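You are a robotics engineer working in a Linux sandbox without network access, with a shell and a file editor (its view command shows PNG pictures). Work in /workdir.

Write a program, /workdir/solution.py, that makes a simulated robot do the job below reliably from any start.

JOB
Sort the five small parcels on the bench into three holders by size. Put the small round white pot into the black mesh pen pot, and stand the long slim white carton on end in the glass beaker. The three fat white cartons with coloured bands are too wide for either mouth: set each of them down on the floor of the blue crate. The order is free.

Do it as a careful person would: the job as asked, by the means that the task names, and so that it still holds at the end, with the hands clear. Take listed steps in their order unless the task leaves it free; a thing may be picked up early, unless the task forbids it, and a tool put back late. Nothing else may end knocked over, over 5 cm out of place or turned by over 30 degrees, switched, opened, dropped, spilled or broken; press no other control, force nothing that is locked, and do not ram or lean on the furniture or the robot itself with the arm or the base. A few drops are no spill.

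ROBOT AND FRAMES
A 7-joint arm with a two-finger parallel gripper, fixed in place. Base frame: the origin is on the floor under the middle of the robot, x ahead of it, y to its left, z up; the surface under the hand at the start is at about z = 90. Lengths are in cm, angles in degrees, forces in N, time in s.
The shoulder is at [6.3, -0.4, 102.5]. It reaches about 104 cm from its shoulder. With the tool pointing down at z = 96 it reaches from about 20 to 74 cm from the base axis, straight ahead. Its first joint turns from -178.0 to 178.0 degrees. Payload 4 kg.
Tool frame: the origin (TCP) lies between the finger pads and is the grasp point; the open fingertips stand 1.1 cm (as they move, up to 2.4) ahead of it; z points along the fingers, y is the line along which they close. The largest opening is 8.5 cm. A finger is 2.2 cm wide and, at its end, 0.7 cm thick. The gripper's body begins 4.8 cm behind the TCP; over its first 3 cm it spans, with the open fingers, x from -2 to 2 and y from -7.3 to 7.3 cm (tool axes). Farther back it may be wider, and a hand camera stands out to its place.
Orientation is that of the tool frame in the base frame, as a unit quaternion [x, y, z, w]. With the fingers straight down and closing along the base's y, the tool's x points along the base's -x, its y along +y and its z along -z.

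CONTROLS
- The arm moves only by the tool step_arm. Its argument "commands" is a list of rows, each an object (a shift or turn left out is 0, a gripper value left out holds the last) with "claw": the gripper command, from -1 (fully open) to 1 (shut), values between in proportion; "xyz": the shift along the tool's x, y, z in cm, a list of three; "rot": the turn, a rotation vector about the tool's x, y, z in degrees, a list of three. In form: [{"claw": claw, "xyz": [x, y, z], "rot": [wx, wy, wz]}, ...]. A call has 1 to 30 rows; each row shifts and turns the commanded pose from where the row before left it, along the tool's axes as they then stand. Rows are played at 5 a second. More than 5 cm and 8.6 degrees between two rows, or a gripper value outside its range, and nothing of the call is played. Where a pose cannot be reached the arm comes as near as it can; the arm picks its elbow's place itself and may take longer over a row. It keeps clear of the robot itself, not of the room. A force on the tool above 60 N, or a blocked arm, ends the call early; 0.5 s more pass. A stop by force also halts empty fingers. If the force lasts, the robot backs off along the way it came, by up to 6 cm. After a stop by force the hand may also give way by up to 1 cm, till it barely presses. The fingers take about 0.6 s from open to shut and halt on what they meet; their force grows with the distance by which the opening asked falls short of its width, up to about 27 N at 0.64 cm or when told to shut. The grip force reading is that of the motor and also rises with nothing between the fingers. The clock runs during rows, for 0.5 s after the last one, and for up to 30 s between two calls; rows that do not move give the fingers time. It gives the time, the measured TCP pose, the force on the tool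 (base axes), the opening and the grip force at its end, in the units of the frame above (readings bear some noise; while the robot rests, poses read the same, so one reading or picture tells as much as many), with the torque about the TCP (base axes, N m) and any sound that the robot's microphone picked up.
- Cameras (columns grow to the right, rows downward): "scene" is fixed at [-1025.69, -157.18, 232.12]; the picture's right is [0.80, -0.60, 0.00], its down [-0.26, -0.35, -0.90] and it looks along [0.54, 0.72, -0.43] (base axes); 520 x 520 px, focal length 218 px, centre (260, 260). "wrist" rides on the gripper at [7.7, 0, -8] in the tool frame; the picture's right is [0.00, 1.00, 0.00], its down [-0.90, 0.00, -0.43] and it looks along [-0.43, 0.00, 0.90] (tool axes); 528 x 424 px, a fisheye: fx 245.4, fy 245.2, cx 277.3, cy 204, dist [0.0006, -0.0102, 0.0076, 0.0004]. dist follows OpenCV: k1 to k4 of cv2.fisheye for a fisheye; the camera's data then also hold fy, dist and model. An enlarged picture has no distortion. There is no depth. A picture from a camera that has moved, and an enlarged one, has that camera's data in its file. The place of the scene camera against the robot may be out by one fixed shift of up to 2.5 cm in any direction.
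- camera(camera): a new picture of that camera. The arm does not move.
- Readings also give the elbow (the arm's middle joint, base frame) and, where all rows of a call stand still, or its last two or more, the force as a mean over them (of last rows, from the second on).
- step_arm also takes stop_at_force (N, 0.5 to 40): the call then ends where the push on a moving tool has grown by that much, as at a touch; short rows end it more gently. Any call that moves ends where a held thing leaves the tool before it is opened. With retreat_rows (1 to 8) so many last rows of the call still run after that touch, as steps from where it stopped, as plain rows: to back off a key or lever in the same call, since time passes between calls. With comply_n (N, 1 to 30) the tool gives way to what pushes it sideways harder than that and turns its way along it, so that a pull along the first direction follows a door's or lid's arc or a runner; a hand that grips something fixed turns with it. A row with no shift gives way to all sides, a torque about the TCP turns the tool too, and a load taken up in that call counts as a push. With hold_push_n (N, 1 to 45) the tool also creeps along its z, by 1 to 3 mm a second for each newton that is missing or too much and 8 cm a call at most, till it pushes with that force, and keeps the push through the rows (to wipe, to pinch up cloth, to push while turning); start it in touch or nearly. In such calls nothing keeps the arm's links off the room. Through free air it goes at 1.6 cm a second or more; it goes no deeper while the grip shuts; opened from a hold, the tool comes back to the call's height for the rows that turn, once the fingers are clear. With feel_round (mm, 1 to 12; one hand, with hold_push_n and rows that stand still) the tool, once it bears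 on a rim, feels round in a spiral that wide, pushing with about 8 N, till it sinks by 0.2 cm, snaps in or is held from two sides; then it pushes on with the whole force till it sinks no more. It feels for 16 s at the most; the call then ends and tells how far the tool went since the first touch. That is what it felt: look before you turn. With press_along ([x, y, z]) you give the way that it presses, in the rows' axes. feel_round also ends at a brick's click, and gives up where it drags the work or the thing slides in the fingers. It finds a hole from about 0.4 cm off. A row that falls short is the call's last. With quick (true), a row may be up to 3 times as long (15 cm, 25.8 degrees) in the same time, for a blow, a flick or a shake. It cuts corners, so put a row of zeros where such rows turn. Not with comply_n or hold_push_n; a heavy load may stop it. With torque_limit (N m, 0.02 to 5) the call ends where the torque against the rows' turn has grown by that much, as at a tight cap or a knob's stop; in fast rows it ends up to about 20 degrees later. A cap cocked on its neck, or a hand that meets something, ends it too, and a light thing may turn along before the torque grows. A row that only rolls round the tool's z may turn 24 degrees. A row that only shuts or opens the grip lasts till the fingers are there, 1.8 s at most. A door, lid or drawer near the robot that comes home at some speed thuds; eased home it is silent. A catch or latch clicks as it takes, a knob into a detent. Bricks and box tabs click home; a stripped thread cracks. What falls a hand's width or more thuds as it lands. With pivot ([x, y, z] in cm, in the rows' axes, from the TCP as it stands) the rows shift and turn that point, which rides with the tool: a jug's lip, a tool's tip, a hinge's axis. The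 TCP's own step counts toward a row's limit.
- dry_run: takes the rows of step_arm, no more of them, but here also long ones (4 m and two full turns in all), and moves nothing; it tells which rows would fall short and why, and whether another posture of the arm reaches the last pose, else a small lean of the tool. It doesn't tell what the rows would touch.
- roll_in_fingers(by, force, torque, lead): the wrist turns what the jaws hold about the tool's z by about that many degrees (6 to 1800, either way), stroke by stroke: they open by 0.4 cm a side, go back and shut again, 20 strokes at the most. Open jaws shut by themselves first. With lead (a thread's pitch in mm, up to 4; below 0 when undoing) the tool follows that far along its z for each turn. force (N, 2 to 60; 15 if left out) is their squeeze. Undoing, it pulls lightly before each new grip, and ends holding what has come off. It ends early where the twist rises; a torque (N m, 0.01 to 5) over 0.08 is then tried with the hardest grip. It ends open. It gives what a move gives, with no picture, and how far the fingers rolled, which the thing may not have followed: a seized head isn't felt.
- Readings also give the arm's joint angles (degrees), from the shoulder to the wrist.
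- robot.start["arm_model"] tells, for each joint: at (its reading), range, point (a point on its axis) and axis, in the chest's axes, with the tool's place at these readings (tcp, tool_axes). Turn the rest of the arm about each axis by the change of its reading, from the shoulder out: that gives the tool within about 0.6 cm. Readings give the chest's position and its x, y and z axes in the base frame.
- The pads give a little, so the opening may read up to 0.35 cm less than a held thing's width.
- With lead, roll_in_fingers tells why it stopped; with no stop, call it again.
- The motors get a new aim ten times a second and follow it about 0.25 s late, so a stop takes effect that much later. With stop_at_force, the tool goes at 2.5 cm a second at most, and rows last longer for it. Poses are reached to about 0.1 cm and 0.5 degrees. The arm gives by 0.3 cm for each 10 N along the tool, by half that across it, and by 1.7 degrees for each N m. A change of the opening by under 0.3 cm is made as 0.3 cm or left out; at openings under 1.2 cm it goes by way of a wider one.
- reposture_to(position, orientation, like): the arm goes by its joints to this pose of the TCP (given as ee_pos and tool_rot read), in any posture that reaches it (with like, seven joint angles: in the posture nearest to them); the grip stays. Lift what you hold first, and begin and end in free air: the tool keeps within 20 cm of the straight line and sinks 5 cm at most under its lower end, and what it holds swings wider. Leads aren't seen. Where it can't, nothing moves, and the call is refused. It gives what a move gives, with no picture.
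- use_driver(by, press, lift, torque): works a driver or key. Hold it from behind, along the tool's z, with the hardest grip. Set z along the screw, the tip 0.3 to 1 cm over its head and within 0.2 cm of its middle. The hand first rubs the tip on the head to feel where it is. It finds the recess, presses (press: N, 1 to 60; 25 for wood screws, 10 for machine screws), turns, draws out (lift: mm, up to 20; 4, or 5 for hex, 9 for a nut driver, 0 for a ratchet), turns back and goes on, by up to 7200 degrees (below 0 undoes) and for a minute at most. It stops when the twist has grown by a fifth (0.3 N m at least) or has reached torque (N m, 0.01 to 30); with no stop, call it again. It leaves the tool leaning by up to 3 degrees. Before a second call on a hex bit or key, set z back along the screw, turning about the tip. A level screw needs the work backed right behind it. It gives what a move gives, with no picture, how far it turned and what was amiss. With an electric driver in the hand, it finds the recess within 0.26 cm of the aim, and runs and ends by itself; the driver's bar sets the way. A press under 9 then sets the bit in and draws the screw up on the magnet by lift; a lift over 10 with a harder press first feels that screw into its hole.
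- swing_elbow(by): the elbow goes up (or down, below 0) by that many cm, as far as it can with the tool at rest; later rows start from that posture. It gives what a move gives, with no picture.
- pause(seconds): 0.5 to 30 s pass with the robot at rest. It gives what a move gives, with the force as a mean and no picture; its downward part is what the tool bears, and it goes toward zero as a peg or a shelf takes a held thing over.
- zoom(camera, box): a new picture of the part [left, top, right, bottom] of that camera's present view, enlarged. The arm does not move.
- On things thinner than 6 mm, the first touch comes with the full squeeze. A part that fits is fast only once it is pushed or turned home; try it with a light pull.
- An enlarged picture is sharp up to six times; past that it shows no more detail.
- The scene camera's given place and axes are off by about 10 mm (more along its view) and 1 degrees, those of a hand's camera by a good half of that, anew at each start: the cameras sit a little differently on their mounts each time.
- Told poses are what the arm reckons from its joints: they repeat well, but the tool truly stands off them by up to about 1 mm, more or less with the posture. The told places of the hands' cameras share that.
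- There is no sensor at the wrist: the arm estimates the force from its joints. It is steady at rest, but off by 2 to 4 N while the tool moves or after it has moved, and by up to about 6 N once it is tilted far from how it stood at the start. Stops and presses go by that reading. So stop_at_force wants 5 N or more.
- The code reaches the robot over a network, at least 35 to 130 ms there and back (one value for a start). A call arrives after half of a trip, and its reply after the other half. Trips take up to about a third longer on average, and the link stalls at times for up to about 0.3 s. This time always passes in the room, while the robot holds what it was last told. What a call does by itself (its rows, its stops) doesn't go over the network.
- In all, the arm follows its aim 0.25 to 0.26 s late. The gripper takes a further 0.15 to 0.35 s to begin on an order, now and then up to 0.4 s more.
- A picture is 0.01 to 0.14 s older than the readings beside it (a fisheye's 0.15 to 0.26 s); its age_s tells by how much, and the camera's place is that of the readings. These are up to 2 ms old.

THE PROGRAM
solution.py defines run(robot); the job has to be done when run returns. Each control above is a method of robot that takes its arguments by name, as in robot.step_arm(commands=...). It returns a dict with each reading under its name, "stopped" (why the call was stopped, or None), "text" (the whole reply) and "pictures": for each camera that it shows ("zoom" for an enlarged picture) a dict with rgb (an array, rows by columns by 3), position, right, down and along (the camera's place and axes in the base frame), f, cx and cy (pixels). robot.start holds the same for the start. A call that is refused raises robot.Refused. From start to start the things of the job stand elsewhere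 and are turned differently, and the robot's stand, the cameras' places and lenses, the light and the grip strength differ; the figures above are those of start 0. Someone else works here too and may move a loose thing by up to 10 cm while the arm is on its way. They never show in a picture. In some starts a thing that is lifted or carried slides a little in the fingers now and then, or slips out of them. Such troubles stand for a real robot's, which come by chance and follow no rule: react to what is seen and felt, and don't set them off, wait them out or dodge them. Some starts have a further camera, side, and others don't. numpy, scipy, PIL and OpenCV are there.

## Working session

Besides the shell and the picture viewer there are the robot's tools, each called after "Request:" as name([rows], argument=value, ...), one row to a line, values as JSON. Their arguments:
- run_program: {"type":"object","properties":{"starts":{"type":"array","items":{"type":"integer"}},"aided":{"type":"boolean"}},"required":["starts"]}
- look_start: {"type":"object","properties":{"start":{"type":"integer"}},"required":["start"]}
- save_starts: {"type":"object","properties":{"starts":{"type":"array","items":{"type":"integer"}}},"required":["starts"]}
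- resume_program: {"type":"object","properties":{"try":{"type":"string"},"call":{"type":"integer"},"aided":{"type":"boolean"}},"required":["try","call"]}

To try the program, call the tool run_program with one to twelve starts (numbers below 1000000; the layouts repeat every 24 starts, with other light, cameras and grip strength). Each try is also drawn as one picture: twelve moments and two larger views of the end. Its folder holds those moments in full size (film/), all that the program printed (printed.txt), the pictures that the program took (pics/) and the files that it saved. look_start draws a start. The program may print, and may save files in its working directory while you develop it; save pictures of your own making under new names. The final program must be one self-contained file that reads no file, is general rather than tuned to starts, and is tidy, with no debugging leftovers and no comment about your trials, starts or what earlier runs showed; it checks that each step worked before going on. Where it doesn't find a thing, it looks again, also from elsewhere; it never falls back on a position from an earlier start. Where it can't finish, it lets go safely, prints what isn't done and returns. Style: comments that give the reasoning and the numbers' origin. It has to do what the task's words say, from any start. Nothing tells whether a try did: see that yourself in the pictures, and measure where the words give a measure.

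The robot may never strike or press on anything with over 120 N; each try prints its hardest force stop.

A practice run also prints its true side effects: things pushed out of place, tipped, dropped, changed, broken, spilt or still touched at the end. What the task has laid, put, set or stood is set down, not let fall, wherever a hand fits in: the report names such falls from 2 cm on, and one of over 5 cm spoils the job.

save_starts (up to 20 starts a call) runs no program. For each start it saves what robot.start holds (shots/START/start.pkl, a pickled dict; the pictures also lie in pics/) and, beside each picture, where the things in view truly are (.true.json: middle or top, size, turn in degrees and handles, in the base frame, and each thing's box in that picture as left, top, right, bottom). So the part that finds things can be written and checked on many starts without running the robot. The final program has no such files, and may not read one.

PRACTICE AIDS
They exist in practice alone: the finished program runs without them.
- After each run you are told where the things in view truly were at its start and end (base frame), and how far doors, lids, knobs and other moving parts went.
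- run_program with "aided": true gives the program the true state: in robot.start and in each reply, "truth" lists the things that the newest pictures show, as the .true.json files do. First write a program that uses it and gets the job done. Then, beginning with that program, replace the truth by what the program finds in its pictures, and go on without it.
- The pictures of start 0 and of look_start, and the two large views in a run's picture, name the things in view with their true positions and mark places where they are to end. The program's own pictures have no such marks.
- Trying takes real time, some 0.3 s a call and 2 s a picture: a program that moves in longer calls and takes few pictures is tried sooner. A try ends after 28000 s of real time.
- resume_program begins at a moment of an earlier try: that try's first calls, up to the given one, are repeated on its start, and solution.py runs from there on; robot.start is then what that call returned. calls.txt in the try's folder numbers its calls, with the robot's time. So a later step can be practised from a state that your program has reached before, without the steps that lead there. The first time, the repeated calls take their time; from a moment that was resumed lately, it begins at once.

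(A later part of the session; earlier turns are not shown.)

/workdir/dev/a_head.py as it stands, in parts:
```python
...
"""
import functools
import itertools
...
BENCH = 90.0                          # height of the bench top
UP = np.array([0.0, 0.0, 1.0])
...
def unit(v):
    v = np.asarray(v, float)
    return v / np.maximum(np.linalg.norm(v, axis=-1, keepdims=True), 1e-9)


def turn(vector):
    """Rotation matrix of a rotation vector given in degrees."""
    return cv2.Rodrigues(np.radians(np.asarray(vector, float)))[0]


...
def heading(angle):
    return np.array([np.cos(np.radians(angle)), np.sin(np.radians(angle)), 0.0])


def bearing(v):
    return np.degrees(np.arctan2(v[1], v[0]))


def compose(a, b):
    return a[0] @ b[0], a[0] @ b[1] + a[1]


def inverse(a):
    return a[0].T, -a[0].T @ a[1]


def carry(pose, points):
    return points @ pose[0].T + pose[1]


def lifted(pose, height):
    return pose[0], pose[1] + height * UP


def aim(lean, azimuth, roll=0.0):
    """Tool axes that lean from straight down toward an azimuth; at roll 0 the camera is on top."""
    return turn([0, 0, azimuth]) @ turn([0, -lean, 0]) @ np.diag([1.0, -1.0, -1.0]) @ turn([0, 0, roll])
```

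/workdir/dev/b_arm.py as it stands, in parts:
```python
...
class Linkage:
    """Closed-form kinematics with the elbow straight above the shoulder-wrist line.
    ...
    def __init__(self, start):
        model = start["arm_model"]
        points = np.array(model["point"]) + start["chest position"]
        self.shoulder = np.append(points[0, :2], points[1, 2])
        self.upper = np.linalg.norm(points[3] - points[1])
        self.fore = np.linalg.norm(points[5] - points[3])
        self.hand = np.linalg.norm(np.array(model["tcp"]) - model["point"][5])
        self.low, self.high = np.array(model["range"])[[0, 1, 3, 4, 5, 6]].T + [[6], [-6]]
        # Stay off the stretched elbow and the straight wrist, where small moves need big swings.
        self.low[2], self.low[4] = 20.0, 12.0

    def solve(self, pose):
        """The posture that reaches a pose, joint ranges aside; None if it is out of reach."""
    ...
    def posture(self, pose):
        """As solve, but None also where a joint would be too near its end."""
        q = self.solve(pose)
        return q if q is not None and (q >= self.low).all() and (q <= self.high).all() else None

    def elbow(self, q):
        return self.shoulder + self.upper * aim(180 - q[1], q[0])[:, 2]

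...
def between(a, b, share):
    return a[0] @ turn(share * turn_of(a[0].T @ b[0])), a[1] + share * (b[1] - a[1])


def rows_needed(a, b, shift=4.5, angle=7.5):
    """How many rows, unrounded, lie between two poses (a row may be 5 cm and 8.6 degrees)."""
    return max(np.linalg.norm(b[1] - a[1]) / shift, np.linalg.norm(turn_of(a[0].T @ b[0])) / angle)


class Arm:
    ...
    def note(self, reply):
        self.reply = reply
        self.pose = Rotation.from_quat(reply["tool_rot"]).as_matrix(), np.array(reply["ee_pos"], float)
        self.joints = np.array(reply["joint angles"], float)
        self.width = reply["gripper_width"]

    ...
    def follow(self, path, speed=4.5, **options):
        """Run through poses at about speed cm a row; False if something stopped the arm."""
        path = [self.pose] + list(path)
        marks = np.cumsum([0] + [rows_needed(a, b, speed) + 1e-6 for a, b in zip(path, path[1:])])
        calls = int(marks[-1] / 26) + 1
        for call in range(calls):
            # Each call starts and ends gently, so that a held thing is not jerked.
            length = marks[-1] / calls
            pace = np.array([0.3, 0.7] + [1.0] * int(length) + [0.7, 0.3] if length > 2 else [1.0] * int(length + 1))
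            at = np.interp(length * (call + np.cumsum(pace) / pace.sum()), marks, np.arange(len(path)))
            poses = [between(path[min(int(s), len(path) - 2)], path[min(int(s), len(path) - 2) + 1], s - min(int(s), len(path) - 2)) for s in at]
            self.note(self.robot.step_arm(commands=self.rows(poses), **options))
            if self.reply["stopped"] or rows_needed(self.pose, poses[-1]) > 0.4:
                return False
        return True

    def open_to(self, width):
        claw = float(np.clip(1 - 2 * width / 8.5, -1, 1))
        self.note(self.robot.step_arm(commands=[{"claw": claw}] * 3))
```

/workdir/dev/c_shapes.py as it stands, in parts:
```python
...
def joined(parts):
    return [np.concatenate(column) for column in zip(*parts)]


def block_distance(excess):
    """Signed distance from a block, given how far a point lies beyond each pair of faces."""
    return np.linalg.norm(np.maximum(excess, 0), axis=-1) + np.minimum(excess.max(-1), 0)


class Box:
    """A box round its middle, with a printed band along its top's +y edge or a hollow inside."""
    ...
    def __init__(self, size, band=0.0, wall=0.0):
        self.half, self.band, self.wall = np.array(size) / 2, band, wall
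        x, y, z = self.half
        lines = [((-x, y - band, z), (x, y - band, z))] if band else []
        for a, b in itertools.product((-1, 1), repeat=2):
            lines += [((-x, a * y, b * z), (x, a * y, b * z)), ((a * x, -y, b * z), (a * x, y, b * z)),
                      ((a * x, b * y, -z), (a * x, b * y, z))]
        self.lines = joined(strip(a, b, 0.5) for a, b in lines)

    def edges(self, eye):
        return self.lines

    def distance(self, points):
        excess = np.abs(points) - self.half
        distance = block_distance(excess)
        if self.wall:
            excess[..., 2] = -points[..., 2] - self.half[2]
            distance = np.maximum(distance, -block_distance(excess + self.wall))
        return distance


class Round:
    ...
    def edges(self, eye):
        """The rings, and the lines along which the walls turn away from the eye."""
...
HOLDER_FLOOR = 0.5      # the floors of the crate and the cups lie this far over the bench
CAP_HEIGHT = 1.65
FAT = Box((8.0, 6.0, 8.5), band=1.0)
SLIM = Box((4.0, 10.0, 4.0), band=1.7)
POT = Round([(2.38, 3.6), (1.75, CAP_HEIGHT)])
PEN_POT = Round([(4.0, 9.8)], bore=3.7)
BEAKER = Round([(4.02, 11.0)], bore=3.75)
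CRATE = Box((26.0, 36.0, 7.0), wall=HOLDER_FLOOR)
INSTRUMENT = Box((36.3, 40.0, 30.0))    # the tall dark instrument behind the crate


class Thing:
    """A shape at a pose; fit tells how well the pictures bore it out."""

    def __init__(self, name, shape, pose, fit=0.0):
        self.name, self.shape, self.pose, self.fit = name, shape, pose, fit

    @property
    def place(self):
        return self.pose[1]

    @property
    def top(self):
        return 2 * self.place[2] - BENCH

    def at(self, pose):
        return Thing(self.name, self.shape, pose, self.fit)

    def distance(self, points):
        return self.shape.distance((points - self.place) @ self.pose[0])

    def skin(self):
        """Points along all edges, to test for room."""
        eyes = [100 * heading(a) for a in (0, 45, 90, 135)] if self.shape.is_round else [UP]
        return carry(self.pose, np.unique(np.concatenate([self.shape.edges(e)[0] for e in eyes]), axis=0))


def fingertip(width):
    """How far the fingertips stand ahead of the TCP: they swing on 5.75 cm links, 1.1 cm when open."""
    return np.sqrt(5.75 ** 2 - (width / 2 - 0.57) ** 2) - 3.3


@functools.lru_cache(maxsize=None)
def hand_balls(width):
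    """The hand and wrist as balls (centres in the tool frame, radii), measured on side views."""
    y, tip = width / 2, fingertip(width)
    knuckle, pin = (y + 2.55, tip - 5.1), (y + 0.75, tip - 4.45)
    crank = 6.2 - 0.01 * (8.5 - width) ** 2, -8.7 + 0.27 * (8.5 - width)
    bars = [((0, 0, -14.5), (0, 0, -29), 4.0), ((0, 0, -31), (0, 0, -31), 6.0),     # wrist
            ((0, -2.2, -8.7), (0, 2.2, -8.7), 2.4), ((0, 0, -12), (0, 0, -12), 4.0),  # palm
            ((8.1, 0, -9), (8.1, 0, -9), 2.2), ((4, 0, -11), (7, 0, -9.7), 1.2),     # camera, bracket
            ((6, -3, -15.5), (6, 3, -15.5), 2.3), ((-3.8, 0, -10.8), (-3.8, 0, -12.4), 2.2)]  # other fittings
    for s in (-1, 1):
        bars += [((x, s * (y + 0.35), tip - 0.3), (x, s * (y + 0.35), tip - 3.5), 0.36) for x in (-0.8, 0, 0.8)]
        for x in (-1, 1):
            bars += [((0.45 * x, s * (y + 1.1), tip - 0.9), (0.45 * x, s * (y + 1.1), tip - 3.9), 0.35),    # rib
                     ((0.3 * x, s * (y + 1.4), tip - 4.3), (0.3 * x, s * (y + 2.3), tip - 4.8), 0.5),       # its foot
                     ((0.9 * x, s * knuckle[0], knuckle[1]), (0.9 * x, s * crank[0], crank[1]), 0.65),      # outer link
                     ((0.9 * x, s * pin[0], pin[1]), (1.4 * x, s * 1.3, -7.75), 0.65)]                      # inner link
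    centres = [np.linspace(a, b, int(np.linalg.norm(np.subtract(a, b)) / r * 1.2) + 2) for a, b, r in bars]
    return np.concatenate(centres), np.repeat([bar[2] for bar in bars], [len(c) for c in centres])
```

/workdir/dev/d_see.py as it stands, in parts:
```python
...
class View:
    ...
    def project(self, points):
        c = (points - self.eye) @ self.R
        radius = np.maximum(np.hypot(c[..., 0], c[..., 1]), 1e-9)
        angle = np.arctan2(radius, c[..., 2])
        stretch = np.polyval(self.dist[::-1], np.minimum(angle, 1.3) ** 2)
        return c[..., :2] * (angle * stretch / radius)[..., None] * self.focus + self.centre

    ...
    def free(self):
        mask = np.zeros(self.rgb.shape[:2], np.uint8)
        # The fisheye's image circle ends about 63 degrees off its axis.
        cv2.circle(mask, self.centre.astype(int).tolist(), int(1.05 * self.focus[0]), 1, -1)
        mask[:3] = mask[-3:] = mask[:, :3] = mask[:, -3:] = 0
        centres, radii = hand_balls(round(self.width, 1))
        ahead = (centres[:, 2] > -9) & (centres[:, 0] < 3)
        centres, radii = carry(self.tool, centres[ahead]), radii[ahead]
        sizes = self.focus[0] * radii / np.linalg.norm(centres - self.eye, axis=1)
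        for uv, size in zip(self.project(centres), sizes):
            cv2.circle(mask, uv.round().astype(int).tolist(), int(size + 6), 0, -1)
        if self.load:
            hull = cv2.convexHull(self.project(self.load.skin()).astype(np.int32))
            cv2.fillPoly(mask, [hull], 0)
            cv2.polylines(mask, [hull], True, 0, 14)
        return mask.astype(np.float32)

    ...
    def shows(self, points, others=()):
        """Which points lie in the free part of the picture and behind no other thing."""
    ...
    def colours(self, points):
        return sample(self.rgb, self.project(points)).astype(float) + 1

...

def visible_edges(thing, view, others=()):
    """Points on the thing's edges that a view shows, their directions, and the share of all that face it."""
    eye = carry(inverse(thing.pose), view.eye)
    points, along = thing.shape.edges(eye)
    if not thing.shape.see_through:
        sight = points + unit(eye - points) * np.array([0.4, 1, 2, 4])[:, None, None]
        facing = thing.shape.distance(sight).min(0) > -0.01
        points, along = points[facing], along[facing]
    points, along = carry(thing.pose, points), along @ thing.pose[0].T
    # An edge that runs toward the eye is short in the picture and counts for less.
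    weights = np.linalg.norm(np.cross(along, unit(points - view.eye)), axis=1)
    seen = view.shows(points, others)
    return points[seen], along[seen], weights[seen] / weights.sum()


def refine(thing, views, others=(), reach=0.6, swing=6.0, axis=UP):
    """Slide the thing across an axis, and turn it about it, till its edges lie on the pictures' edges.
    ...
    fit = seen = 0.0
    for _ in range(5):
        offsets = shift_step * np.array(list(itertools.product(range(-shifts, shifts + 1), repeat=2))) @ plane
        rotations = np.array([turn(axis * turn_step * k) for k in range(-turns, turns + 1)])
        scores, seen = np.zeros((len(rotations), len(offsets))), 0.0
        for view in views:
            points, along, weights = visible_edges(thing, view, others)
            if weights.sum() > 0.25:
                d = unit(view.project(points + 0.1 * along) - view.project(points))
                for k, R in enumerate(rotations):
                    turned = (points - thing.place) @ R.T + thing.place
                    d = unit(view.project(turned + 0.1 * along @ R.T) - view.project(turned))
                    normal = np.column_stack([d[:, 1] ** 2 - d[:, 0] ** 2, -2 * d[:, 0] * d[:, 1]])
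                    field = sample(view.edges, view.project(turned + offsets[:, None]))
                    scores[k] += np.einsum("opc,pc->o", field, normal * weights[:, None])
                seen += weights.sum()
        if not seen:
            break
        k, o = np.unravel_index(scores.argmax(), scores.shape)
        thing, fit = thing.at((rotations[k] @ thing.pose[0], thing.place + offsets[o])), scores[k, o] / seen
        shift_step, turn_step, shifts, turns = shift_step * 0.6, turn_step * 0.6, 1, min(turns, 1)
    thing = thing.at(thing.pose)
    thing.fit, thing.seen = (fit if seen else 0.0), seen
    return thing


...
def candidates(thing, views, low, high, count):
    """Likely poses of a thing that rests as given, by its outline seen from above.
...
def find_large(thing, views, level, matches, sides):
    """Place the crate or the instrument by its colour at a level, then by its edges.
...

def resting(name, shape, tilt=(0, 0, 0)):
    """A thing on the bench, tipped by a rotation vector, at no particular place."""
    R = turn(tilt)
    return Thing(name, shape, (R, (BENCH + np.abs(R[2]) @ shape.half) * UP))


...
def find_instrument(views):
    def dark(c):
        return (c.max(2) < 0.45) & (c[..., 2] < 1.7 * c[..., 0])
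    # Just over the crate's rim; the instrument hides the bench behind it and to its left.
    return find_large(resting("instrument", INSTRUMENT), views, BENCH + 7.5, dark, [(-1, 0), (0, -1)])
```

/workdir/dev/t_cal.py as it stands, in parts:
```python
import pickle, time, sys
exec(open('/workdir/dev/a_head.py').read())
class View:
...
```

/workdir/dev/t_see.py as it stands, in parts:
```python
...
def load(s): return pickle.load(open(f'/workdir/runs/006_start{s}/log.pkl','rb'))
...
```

```bash
cd /workdir && python3 - <<'EOF'
import re
def sub(f,a,b):
    s=open(f).read(); assert a in s,(f,a); open(f,'w').write(s.replace(a,b))
f='dev/c_shapes.py'
sub(f,'''        self.lines = joined(''','''        for a in (-1, 1) if wall else ():
            lines += [((wall - x, a * (y - wall), z), (x - wall, a * (y - wall), z)),
                      ((a * (x - wall), wall - y, z), (a * (x - wall), y - wall, z))]
        self.lines = joined(''')
sub(f,'''            excess[..., 2] = -points[..., 2] - self.half[2]
            distance = np.maximum(distance, -block_distance(excess + self.wall))''','''            hollow = excess + self.wall
            hollow[..., 2] = HOLDER_FLOOR - self.half[2] - points[..., 2]
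            distance = np.maximum(distance, -block_distance(hollow))''')
sub(f,'''CRATE = Box((26.0, 36.0, 7.0), wall=HOLDER_FLOOR)
INSTRUMENT = Box((36.3, 40.0, 30.0))    # the tall dark instrument behind the crate
''','''CRATE = Box((25.9, 35.9, 6.9), wall=0.7)
INSTRUMENT = Box((35.8, 39.8, 28.6))    # the tall dark instrument behind the crate ...
INSTRUMENT_FEET = 1.2                   # ... and its feet
''')
s=open(f).read()
a=s.index('class Thing:'); b=s.index('def fingertip')
s=s[:a]+'''@functools.lru_cache(maxsize=None)
def skin_of(shape):
    """Points along all edges of a shape."""
    eyes = [100 * heading(a) for a in (0, 45, 90, 135)]
    return np.unique(np.concatenate([shape.edges(eye)[0] for eye in eyes]), axis=0)


class Thing:
    """A shape at a pose. fit and seen tell how well the pictures bore it out (see refine)."""

    def __init__(self, name, shape, pose, fit=0.0, seen=0.0):
        self.name, self.shape, self.pose, self.fit, self.seen = name, shape, pose, fit, seen
        self.place = pose[1]

    def at(self, pose):
        return Thing(self.name, self.shape, pose, self.fit, self.seen)

    def distance(self, points):
        return self.shape.distance((points - self.place) @ self.pose[0])

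    @functools.cached_property
    def skin(self):
        return carry(self.pose, skin_of(self.shape))

    @property
    def top(self):
        return self.skin[:, 2].max()

    @property
    def bottom(self):
        return self.skin[:, 2].min()


'''+s[b:]
open(f,'w').write(s)
f='dev/d_see.py'
sub(f,'self.load.skin()','self.load.skin')
sub(f,'''    thing = thing.at(thing.pose)
    thing.fit, thing.seen = (fit if seen else 0.0), seen
    return thing
''','''    return Thing(thing.name, thing.shape, thing.pose, fit if seen else 0.0, seen)
''')
sub(f,'''                d = unit(view.project(points + 0.1 * along) - view.project(points))
                for k''','''                for k''')
sub(f,'''def resting(name, shape, tilt=(0, 0, 0)):
    """A thing on the bench, tipped by a rotation vector, at no particular place."""
    R = turn(tilt)
    return Thing(name, shape, (R, (BENCH + np.abs(R[2]) @ shape.half) * UP))
''','''def resting(name, shape, tilt=(0, 0, 0), floor=BENCH):
    """A thing on a floor, tipped by a rotation vector, at no particular place."""
    R = turn(tilt)
    return Thing(name, shape, (R, (floor + np.abs(R[2]) @ shape.half) * UP))
''')
sub(f,'''    return find_large(resting("instrument", INSTRUMENT), views, BENCH + 7.5, dark, [(-1, 0), (0, -1)])
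''','''    instrument = resting("instrument", INSTRUMENT, floor=BENCH + INSTRUMENT_FEET)
    return find_large(instrument, views, BENCH + 7.5, dark, [(-1, 0), (0, -1)])


def shade(thing, views):
    """How bright the thing's middle is, as a share of the bench's brightness."""
    spots = thing.place + np.array([r * heading(a) for r in (0.7, 1.4) for a in range(0, 360, 30)])
    spots[:, 2] = thing.bottom + HOLDER_FLOOR if thing.shape.see_through else thing.top
    shares = np.concatenate([(view.colours(spots) / view.white).mean(1)[view.shows(spots)] for view in views])
    return np.percentile(shares, 75) if len(shares) else None


def believable(thing, views, others):
    """Whether the edges fit well enough, the shade is right, and the place is free."""
    if thing.fit < LEAST_FIT[thing.name.split()[-1]] or any(overlap(thing, other) for other in others):
        return False
    brightness = shade(thing, views)
    return brightness is None or (brightness < 0.45) == (thing.shape is PEN_POT)


def overlap(a, b):
    if a.shape.see_through and b.shape.see_through:
        return np.linalg.norm((a.place - b.place)[:2]) < 7
    return min(a.distance(np.vstack([b.skin, b.place])).min(), b.distance(np.vstack([a.skin, a.place])).min()) < -0.6


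def search(kinds, views, others, low, high):
    """Believable poses between two corners, best first, for a thing that rests in one of some ways."""
    found = []
    for kind in kinds:
        likely = [c for c in candidates(kind, views, low, high, 10) if not any(overlap(c, other) for other in others)]
        found += [refine(c, views, others, reach=0.3, swing=4) for c in likely[:6]]
    return sorted((c for c in found if believable(c, views, others)), key=lambda c: -c.fit)
''')
sub(f,'''def visible_edges(''','''LEAST_FIT = {"carton": 0.45, "pot": 0.33, "beaker": 0.3, "crate": 0.4, "instrument": 0.3}


def visible_edges(''')
sub('dev/b_arm.py','self.low[2], self.low[4] = 20.0, 12.0','self.low[2], self.low[4] = 16.0, 12.0')
s=open('dev/b_arm.py').read()
a=s.index('            at = np.interp'); b=s.index('            self.note(self.robot.step_arm(commands=self.rows')
s=s[:a]+'''            at = np.interp(length * (call + np.cumsum(pace) / pace.sum()), marks, np.arange(len(path)))
            legs = np.minimum(at.astype(int), len(path) - 2)
            poses = [between(path[leg], path[leg + 1], s - leg) for leg, s in zip(legs, at)]
'''+s[b:]
s=s.replace('''    def open_to(self, width):
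        claw = float(np.clip(1 - 2 * width / 8.5, -1, 1))
        self.note(self.robot.step_arm(commands=[{"claw": claw}] * 3))
''','''    def open_to(self, width):
        """Set the opening (0 shuts with full force). The still rows give the fingers time."""
        claw = float(np.clip(1 - 2 * width / WIDEST, -1, 1))
        self.note(self.robot.step_arm(commands=[{"claw": claw}] * 4))

    def rest(self):
        self.note(self.robot.pause(seconds=0.5))
''')
open('dev/b_arm.py','w').write(s)
sub('dev/a_head.py','''LENS =''','''WIDEST = 8.5                          # the gripper's largest opening
LENS =''')
EOF
cat > dev/e_plan.py <<'EOF'


# ---------------------------------------------------------------- planning

SAFE_HEIGHT = BENCH + 12.5   # clear of every loose thing (the beaker is 11 high), wherever it is moved
SNUG = 0.2                   # least room for the fingers: sight and arm are each good to about 0.1
RELEASE = 0.4                # the jaws open by this much inside a cup; under 0.3 they may not move
GREATEST_FALL = 4.5          # in a cup too narrow for the hand; a fall over 5 would spoil the job


class Room:
    """What the hand, its load and the forearm have to keep clear of."""

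    def __init__(self, linkage, things):
        self.linkage, self.things = linkage, list(things)
        # Posts, a board and shelves begin a little behind the instrument's back.
        self.back = min([t.place[0] + 21 for t in self.things if t.shape is INSTRUMENT], default=np.inf)

    def without(self, *names):
        return Room(self.linkage, [t for t in self.things if t.name not in names])

    def balls(self, pose, width, load):
        centres, radii = hand_balls(round(width, 1))
        if load:
            centres, radii = np.vstack([centres, load.skin]), np.append(radii, np.zeros(len(load.skin)))
        return carry(pose, centres), radii

    def lowest(self, pose, width, load=None):
        centres, radii = self.balls(pose, width, load)
        return (centres[:, 2] - radii).min()

    def clearance(self, pose, width, load=None):
        """The least gap, counted up to 3; negative if something is touched or the pose is out of reach."""
        q = self.linkage.solve(pose)
        if q is None:
            return -1.0
        centres, radii = self.balls(pose, width, load)
        # The forearm is 4.5 thick, and the arm may hold its elbow a little aside.
        forearm = np.linspace(pose[1] - self.linkage.hand * pose[0][:, 2], self.linkage.elbow(q), 6)
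        centres, radii = np.vstack([centres, forearm]), np.append(radii, np.linspace(6, 9, 6))
        gap = min(3.0, (centres[:, 2] - radii)[radii > 0].min() - BENCH, self.back - (centres[:, 0] + radii).max())
        for thing in self.things:
            near = np.linalg.norm(centres - thing.place, axis=1) - radii < np.linalg.norm(thing.shape.half) + 3
            if near.any():
                # The instrument's outline is only known to some millimetres.
                gap = min(gap, (thing.distance(centres[near]) - radii[near]).min() - 0.7 * (thing.shape is INSTRUMENT))
        return gap

    def descent(self, pose, width, load, over):
        """The way straight down to a pose, as (pose to start from, least gap); None if it is barred.

        It starts at the safe height, or, at the end of the reach, at least with everything above over.
        """
        if self.linkage.posture(pose) is None:
            return None
        lowest = self.lowest(pose, width, load)
        for height in np.linspace(max(SAFE_HEIGHT, over), over, 4):
            hover = lifted(pose, height - lowest)
            if self.linkage.posture(hover) is not None:
                gap = 3.0
                for rise in np.linspace(0, height - lowest, 8):
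                    gap = min(gap, self.clearance(lifted(pose, rise), width, load))
                    if gap < 0.5 * SNUG:
                        return None
                return hover, gap
        return None

    def route(self, start, goal, width, load):
        """Legs (lists of poses) from one posture to another: straight by the joints, or up and round."""
        linkage = self.linkage
        ends = [linkage.pose(q) for q in (start, goal)]
        gap = min([1.6] + [self.clearance(pose, width, load) for pose in ends]) - 0.1

        def detours(q, pose):
            raised = [linkage.posture(lifted(pose, height)) for height in (3, 7, 14)]
            tucked = np.array([q[0], -10, 75, q[3] / 2, 85, q[5]])     # hand high and near the base
            return [q] + [r for r in raised if r is not None] + [q + s * (tucked - q) for s in (0.15, 0.3, 0.6, 1)]

        def leg(a, b):
            poses = [linkage.pose(q) for q in np.linspace(a, b, int(np.abs(b - a).max() / 2.5) + 2)]
            if any(self.clearance(pose, width, load) < gap for pose in poses):
                return np.inf, poses
            # Ways below the safe height count for more, since things may have been moved.
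            sag = np.array([max(0, SAFE_HEIGHT - 0.5 - self.lowest(pose, width, load)) for pose in poses[1:]])
            steps = np.array([rows_needed(p, q) for p, q in zip(poses, poses[1:])])
            return (steps * (1 + 3 * sag)).sum() + 3, poses

        def stub(a, b):
            return (0.0, []) if a is b else leg(a, b)

        outs = [(q, *stub(start, q)) for q in detours(start, ends[0])]
        ins = [(q, *stub(q, goal)) for q in detours(goal, ends[1])]
        best_cost, best = np.inf, None
        for (a, cost_a, out), (b, cost_b, into) in sorted(itertools.product(outs, ins), key=lambda p: p[0][1] + p[1][1]):
            if cost_a + cost_b + rows_needed(linkage.pose(a), linkage.pose(b)) + 3 < best_cost:
                cost, middle = leg(a, b)
                if cost_a + cost + cost_b < best_cost:
                    best_cost, best = cost_a + cost + cost_b, [poses for poses in (out, middle, into) if poses]
        return best


class Grip:
    """A way to hold a thing, laid out for the thing as it is to stand when it is set down.

    stance turns the thing's own axes to that standing frame. There the jaws close along y, the
    tool leans toward +x, and the middle of the fingertips lies ahead of the thing's axis and
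    depth under its top.
    """

    def __init__(self, thing, stance, lean, roll, ahead, depth, cost=0.0):
        half = np.abs(stance) @ thing.shape.half
        by_cap = thing.shape is POT and stance[2, 2] > 0.5
        self.stance, self.cost = stance, cost
        self.width = 2 * (POT.steps[1][0] if by_cap else half[1])
        R = aim(lean, 0, roll)
        tcp = np.array([ahead, 0, half[2] - depth]) - fingertip(self.width) * R[:, 2]
        self.load = thing.at(inverse((stance.T @ R, stance.T @ tcp)))      # the thing in the tool frame
        self.form = lean, roll, round(ahead, 1), depth, round(self.width, 1), round(half[2], 1)

    def tool(self, thing):
        return compose(thing.pose, inverse(self.load.pose))


def level_grips(thing):
    """Grips from above on a thing that keeps its present side up. Leaning extends the reach."""
    # Up to 3.6 the fingers are thin enough to pass between neighbours.
    depth = min(3.6, 0.65 * (thing.top - thing.bottom))
    base = turn(-bearing(max(thing.pose[0].T, key=lambda axis: np.hypot(*axis[:2]))) * UP) @ thing.pose[0]
    for yaw, lean, shift in itertools.product(range(0, 360, 90), (0, 12, 24, 36), (0, -1.5, 1.5)):
        stance = turn(yaw * UP) @ base
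        half = np.abs(stance) @ thing.shape.half
        if 2 * half[1] < WIDEST - 0.4 and abs(shift) < half[0] - 1.5:
            sink = depth - 0.8 * np.sin(np.radians(lean))
            ahead = shift + 0.5 * sink * np.tan(np.radians(lean))
            yield Grip(thing, stance, lean, 0, ahead, sink, lean / 24 + abs(shift) + 4 * (half[1] > 3.5))


def slim_grips(thing):
    """Grips on one end of the slim carton, so that little of the hand has to enter the beaker.

    A lying carton is taken with the tool leaning by 90 degrees less the lean over the beaker.
    """
    for end, side, lean, roll in itertools.product((-90, 90), range(0, 360, 90), range(25, 56, 5), (0, 180)):
        stance = turn(side * UP) @ turn([end, 0, 0])
        yield Grip(thing, stance, lean, roll, 0.5, 1.6, abs(lean - 40) / 15)


def pot_grips(thing):
    """Grips on the pot's cap, with the pads' lowest corner (1.1 off their middle) just over its shoulder."""
    for yaw, lean, roll in itertools.product(range(0, 360, 15), range(0, 56, 5), (0, 180)):
        depth = CAP_HEIGHT - 0.3 - 1.1 * np.sin(np.radians(lean))
        if thing.pose[0][2, 2] < -0.5:
            yield Grip(thing, turn(yaw * UP) @ turn([180, 0, 0]), lean, roll, 0, depth - 0.3, lean / 30)
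        elif roll == 0 or thing.pose[0][2, 2] < 0.5:
            yield Grip(thing, turn(yaw * UP), lean, roll, min(lean / 60, 0.5), depth, lean / 30)


Move = collections.namedtuple("Move", "cost pose hover opening fall", defaults=(0.0,))


def strain(linkage, pose):
    """A small cost for postures far from the arm's easy middle."""
    q = linkage.solve(pose)
    return (q[3] / 90) ** 2 + (q[5] / 170) ** 2 + max(0, 30 - q[2]) / 30


def plan_pick(room, thing, grip):
    """The way down to a grip with the widest opening that the neighbours allow."""
    pose = grip.tool(thing)
    if abs(pose[0][2, 1]) > 0.05 or pose[0][2, 2] > -0.4:      # jaws level, fingers downward
        return None
    moves = []
    for spare in (2.4, 1.7, 1.0):
        opening = min(grip.width + spare, WIDEST)
        way = room.descent(pose, opening, None, thing.top + 1.5)
        if way and way[1] > SNUG - 0.05:
            moves.append(Move(0.6 / min(way[1], 1.0) + strain(room.linkage, pose), pose, way[0], opening))
            if way[1] > 0.7:
                break
    return min(moves, key=lambda move: move.cost, default=None)


def plan_set_down(room, load, grip, spots, yaws, over):
    """The best way to stand the load on one of some spots (x, y, height of the floor)."""
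    half = np.abs(grip.stance) @ load.shape.half
    opening = min(grip.width + 1.4, WIDEST)
    options = []
    for spot, (yaw, cost) in itertools.product(spots, yaws):
        pose = compose((turn(yaw * UP) @ grip.stance, spot + half[2] * UP), inverse(load.pose))
        if room.linkage.posture(pose) is not None:
            options.append((cost + strain(room.linkage, pose), pose))
    best = None
    for cost, pose in sorted(options, key=lambda option: option[0]):
        if best and cost > best.cost:
            break
        # The gaps are judged from 1 cm up, where the floor itself no longer counts.
        way = room.descent(lifted(pose, 1.0), opening, load, over)
        if way and way[1] > 0.6 and room.clearance(pose, opening) > 0.4:
            move = Move(cost + 3 * (1 - min(way[1], 1)) + (way[0][1][2] - pose[1][2] < SAFE_HEIGHT - BENCH - 1), pose, way[0], opening)
            best = min(best or move, move, key=lambda m: m.cost)
    return best


def plan_crate(room, load, grip, crate):
    """Six spots leave room for the fingers round each carton, however it is turned; the rest are spares."""
    yaw = bearing(crate.pose[0][:, 0])
    yaws = [(yaw + a, 0.7 * (a % 90 > 0)) for a in range(0, 360, 45)]
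    floor = HOLDER_FLOOR - CRATE.half[2]
    for xs, ys in (((-5.8, 5.8), (-10.8, 0, 10.8)), ((-6.5, -3, 0, 3, 6.5), np.linspace(-11.5, 11.5, 7))):
        spots = carry(crate.pose, np.array([(x, y, floor) for x in xs for y in ys]))
        move = plan_set_down(room, load, grip, spots, yaws, crate.top + 1.5)
        if move:
            return move
    return None


def plan_cup(room, load, grip, cup):
    """Lower the load as far into a cup as the fingers fit, with room to open them.

    Leaning fingers go deeper if the load is moved away from the side that they come from.
    """
    opening = grip.width + RELEASE
    half = np.abs(grip.stance) @ load.shape.half
    stand = (BENCH + HOLDER_FLOOR + half[2]) * UP
    centres, radii = hand_balls(round(opening, 1))
    probe = cup.at((np.eye(3), cup.place * UP))
    entries = []
    for tilt, shift in itertools.product((0, -5, 5, -10, 10), np.arange(-0.4, 1.1, 0.2)):
        pose = compose((turn([0, tilt, 0]) @ grip.stance, stand + [shift, 0, 0]), inverse(load.pose))
        # The load itself should pass the rim with more to spare than the fingers.
        if np.hypot(*carry(pose, load.skin)[:, :2].T).max() > cup.shape.bore - 0.45:
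            continue
        falls = np.arange(GREATEST_FALL, 0.05, -0.1)
        hand = carry(pose, centres[centres[:, 2] > -9]) + falls[:, None, None] * UP
        fits = np.cumprod((probe.distance(hand) - radii[centres[:, 2] > -9]).min(1) > SNUG) > 0
        if fits[0]:
            fall = falls[fits][-1]
            entries.append((2 * fall + abs(tilt) / 3 + 0.4 * abs(shift), lifted(pose, fall), fall, tilt))
    # For each tilt only the deepest entry is worth trying from all sides.
    entries = {tilt: (cost, pose, fall) for cost, pose, fall, tilt in sorted(entries, key=lambda e: -e[0])}
    best, others = None, room.without(cup.name)
    for (cost, entry, fall), yaw in itertools.product(entries.values(), range(0, 360, 10)):
        pose = compose((turn(yaw * UP), cup.place * [1, 1, 0]), entry)
        if room.linkage.posture(pose) is not None and (not best or cost + strain(room.linkage, pose) < best.cost):
            way = others.descent(pose, opening, load, cup.top + 1.0)
            if way and way[1] > 0.5:
                move = Move(cost + strain(room.linkage, pose) + 1.5 / min(way[1], 1.5), pose, way[0], opening, fall)
                best = min(best or move, move, key=lambda m: m.cost)
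    return best


def plan_transfer(room, thing, grips, plan_put):
    """The cheapest grip that can be both taken and put down: (grip, pick, put), or None."""
    puts, best_cost, best = {}, np.inf, None
    for grip in sorted(grips, key=lambda grip: grip.cost):
        if grip.cost > best_cost or puts.get(grip.form, True) is None:
            continue
        pick = plan_pick(room, thing, grip)
        if pick:
            if grip.form not in puts:
                puts[grip.form] = plan_put(room.without(thing.name), grip.load, grip)
            put = puts[grip.form]
            if put and grip.cost + pick.cost + put.cost < best_cost:
                best_cost, best = grip.cost + pick.cost + put.cost, (grip, pick, put)
    return best
EOF
sed -i 's/^import functools/import collections\nimport functools/' dev/a_head.py
cat > dev/t_plan.py <<'EOF'
import pickle,time,sys,json,glob
for f in('a_head','b_arm','c_shapes','d_see','e_plan'): exec(open(f'/workdir/dev/{f}.py').read())
NAMES={'lens tissue box':('fat 1 carton',FAT),'sealing ring box':('fat 2 carton',FAT),'syringe filter box':('fat 3 carton',FAT),'tube cap box':('slim carton',SLIM),'weighing pot':('pot',POT),'pen pot':('pen pot',PEN_POT),'beaker':('beaker',BEAKER)}
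def layout(s):
    th={}
    for f in glob.glob(f'/workdir/shots/{s}/pics/*.true.json'):
        for t in json.load(open(f))['things']: th[t['name']+('' if 'centre' in t else ' top')]=t
    if s<12: th.update(pickle.load(open(f'/workdir/runs/006_start{s+24}/log.pkl','rb'))[-1][3])
    W={}
    for k,(n,sh) in NAMES.items(): W[n]=Thing(n,sh,(turn([0,0,th[k]['yaw']]),np.array([*th[k]['centre'][:2],BENCH+sh.half[2]])))
    W['crate']=Thing('crate',CRATE,(np.eye(3),np.array([*th['incoming sample crate top']['top'][:2],93.45])))
    d=th['spare detector']['centre'][:2] if 'spare detector' in th else {8:(81.9,45),11:(91.9,50),23:(91.9,55)}.get(s,(86.9,50))
    W['instrument']=Thing('instrument',INSTRUMENT,(np.eye(3),np.array([*d,105.5])))
    return W
L=Linkage(pickle.load(open('/workdir/shots/0/start.pkl','rb')))
if __name__=='__main__':
  for s in map(int,sys.argv[1:]):
    W=layout(s); out=f'{s}:'; t0=time.time(); todo=[n for n in W if n.startswith('fat')]
    while todo:
        P={n:plan_transfer(Room(L,W.values()),W[n],level_grips(W[n]),lambda r,l,g:plan_crate(r,l,g,W['crate'])) for n in todo}
        P={n:p for n,p in P.items() if p}
        if not P: out+=' FAT FAIL'; break
        n=min(P,key=lambda n:P[n][0].cost+P[n][1].cost); g,pick,put=P[n]; todo.remove(n)
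        out+=f' [l{g.form[0]} w{g.width:.0f} o{pick.opening:.1f} c{pick.cost:.1f}]'
        W[n]=W[n].at(compose(put.pose,g.load.pose))
    for n,G,c in(('pot',pot_grips,'pen pot'),('slim carton',slim_grips,'beaker')):
        p=plan_transfer(Room(L,W.values()),W[n],G(W[n]),lambda r,l,g:plan_cup(r,l,g,W[c]))
        if p:
            g,pick,put=p; out+=f' {n[:4]} l{g.form[0]} fall {put.fall:.1f} tilt{np.degrees(np.arccos(min(1,(put.pose[0]@g.load.pose[0]@g.stance.T)[2,2]))):.0f} j7 {L.solve(pick.pose)[5]:.0f}/{L.solve(put.pose)[5]:.0f} hov {Room(L,[]).lowest(pick.hover,5):.0f}'; W[n]=W[n].at(compose(put.pose,g.load.pose))
        else: out+=f' {n} FAIL'
    print(out,'%.0fs'%(time.time()-t0))
EOF
export OMP_NUM_THREADS=1 OPENBLAS_NUM_THREADS=1; python3 dev/t_plan.py $(seq 0 11) > /tmp/o1 2>&1 & python3 dev/t_plan.py $(seq 12 23) > /tmp/o2 2>&1; wait; cat /tmp/o1 /tmp/o2
```

```text
0: [l0 w6 o8.4 c0.6] [l0 w6 o8.4 c0.6] [l0 w6 o8.4 c0.7] pot l30 fall 3.7 tilt0 j7 -13/4 hov 102 slim l45 fall 2.3 tilt0 j7 67/4 hov 102 2s
1: [l0 w6 o8.4 c0.7] [l0 w6 o8.4 c0.7] [l0 w6 o8.4 c0.7] pot l20 fall 3.1 tilt0 j7 -5/-3 hov 102 slim l50 fall 2.4 tilt0 j7 1/130 hov 95 2s
2: [l0 w6 o8.4 c0.6] [l12 w6 o8.4 c0.6] [l12 w6 o8.4 c0.6] pot l0 fall 1.9 tilt5 j7 1/-139 hov 102 slim l45 fall 2.3 tilt0 j7 31/15 hov 102 3s
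3: [l0 w6 o8.4 c0.6] [l0 w6 o8.4 c0.7] [l0 w6 o8.4 c0.9] pot l0 fall 1.8 tilt0 j7 -6/-66 hov 102 slim l45 fall 2.3 tilt0 j7 23/-53 hov 102 4s
4: [l0 w6 o8.4 c0.7] [l0 w6 o8.4 c0.8] [l0 w6 o8.4 c0.9] pot l30 fall 3.7 tilt0 j7 -13/-6 hov 102 slim l45 fall 2.3 tilt0 j7 -22/-15 hov 102 2s
5: [l0 w6 o8.4 c0.6] [l0 w6 o8.4 c0.6] [l0 w6 o8.4 c0.7] pot l30 fall 3.7 tilt0 j7 -19/-3 hov 102 slim l45 fall 2.3 tilt0 j7 -47/-17 hov 102 2s
6: [l12 w6 o8.4 c0.8] [l24 w6 o8.4 c1.0] [l24 w8 o8.5 c2.5] pot l0 fall 1.8 tilt0 j7 6/-2 hov 102 slim l45 fall 2.3 tilt0 j7 -9/-30 hov 98 4s
7: [l0 w6 o8.4 c0.6] [l0 w6 o8.4 c0.8] [l0 w6 o8.4 c0.8] pot l0 fall 1.8 tilt0 j7 3/1 hov 102 slim l45 fall 2.3 tilt0 j7 -61/6 hov 102 3s
8: [l0 w6 o8.4 c0.7] [l0 w6 o8.4 c0.7] [l0 w6 o8.4 c0.7] pot l40 fall 3.8 tilt0 j7 -131/2 hov 102 slim l55 fall 2.5 tilt0 j7 -101/-65 hov 102 1s
9: [l0 w6 o8.4 c0.7] [l0 w6 o8.4 c0.8] [l0 w6 o8.4 c0.8] pot l0 fall 1.8 tilt0 j7 -6/-4 hov 102 slim l45 fall 2.3 tilt0 j7 -39/-12 hov 102 4s
10: [l0 w6 o8.4 c0.6] [l0 w6 o8.4 c0.6] [l0 w6 o8.4 c0.9] pot l25 fall 3.4 tilt0 j7 13/-3 hov 102 slim l45 fall 2.3 tilt0 j7 61/16 hov 102 2s
11: [l0 w6 o8.4 c0.6] [l0 w6 o8.4 c0.8] [l0 w6 o8.4 c0.8] pot l35 fall 3.7 tilt0 j7 -56/3 hov 102 slim l45 fall 2.3 tilt0 j7 -53/-12 hov 102 2s
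12: [l0 w6 o8.4 c0.6] [l0 w6 o8.4 c0.6] [l12 w6 o8.4 c0.7] pot l35 fall 3.7 tilt0 j7 -5/-2 hov 102 slim carton FAIL 1s
13: [l0 w6 o8.4 c0.6] [l0 w6 o8.4 c0.8] [l0 w6 o8.4 c0.9] pot l30 fall 3.7 tilt0 j7 9/2 hov 102 slim l40 fall 2.3 tilt0 j7 -135/64 hov 102 2s
14: [l0 w6 o8.4 c0.6] [l0 w6 o8.4 c0.7] [l0 w6 o8.4 c0.7] pot l30 fall 3.7 tilt0 j7 -2/7 hov 102 slim l45 fall 2.3 tilt0 j7 -48/-1 hov 98 2s
15: [l0 w6 o8.4 c0.6] [l0 w6 o8.4 c0.6] [l0 w6 o8.4 c0.7] pot l5 fall 1.8 tilt0 j7 7/-33 hov 102 slim carton FAIL 3s
16: [l0 w6 o8.4 c0.6] [l12 w6 o8.4 c0.6] [l12 w6 o8.4 c0.8] pot l35 fall 3.7 tilt0 j7 -28/-3 hov 102 slim l45 fall 2.3 tilt0 j7 -47/-11 hov 102 2s
17: [l0 w6 o8.4 c0.6] [l0 w6 o8.4 c0.9] [l0 w6 o8.4 c0.9] pot l5 fall 1.8 tilt0 j7 3/5 hov 102 slim l50 fall 2.4 tilt0 j7 74/19 hov 102 3s
18: [l0 w6 o8.4 c0.6] [l0 w6 o8.4 c0.7] [l0 w6 o8.4 c0.8] pot l25 fall 3.4 tilt0 j7 -13/-1 hov 102 slim l45 fall 2.3 tilt0 j7 39/-12 hov 102 2s
19: [l0 w6 o8.4 c0.7] [l0 w6 o8.4 c0.8] [l0 w6 o8.4 c0.7] pot l0 fall 1.8 tilt0 j7 -7/-1 hov 102 slim l45 fall 2.3 tilt0 j7 33/-6 hov 102 4s
20: [l0 w6 o8.4 c0.7] [l0 w6 o8.4 c0.7] [l0 w6 o8.4 c0.9] pot l5 fall 1.8 tilt0 j7 -6/-1 hov 102 slim l45 fall 2.3 tilt0 j7 64/-2 hov 102 3s
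21: [l0 w6 o8.4 c0.7] [l0 w6 o8.4 c0.7] [l0 w6 o8.4 c0.7] pot l25 fall 3.4 tilt0 j7 -13/3 hov 102 slim l45 fall 2.3 tilt0 j7 18/8 hov 98 2s
22: [l0 w6 o8.4 c0.6] [l12 w6 o8.4 c0.7] [l12 w6 o8.4 c1.0] pot l35 fall 3.7 tilt0 j7 12/-7 hov 102 slim l45 fall 2.3 tilt0 j7 -37/51 hov 102 3s
23: [l12 w6 o8.4 c0.6] [l24 w6 o8.4 c0.8] [l24 w6 o8.4 c1.1] pot l35 fall 3.7 tilt0 j7 9/6 hov 100 slim l45 fall 2.3 tilt0 j7 54/-8 hov 102 2s
```

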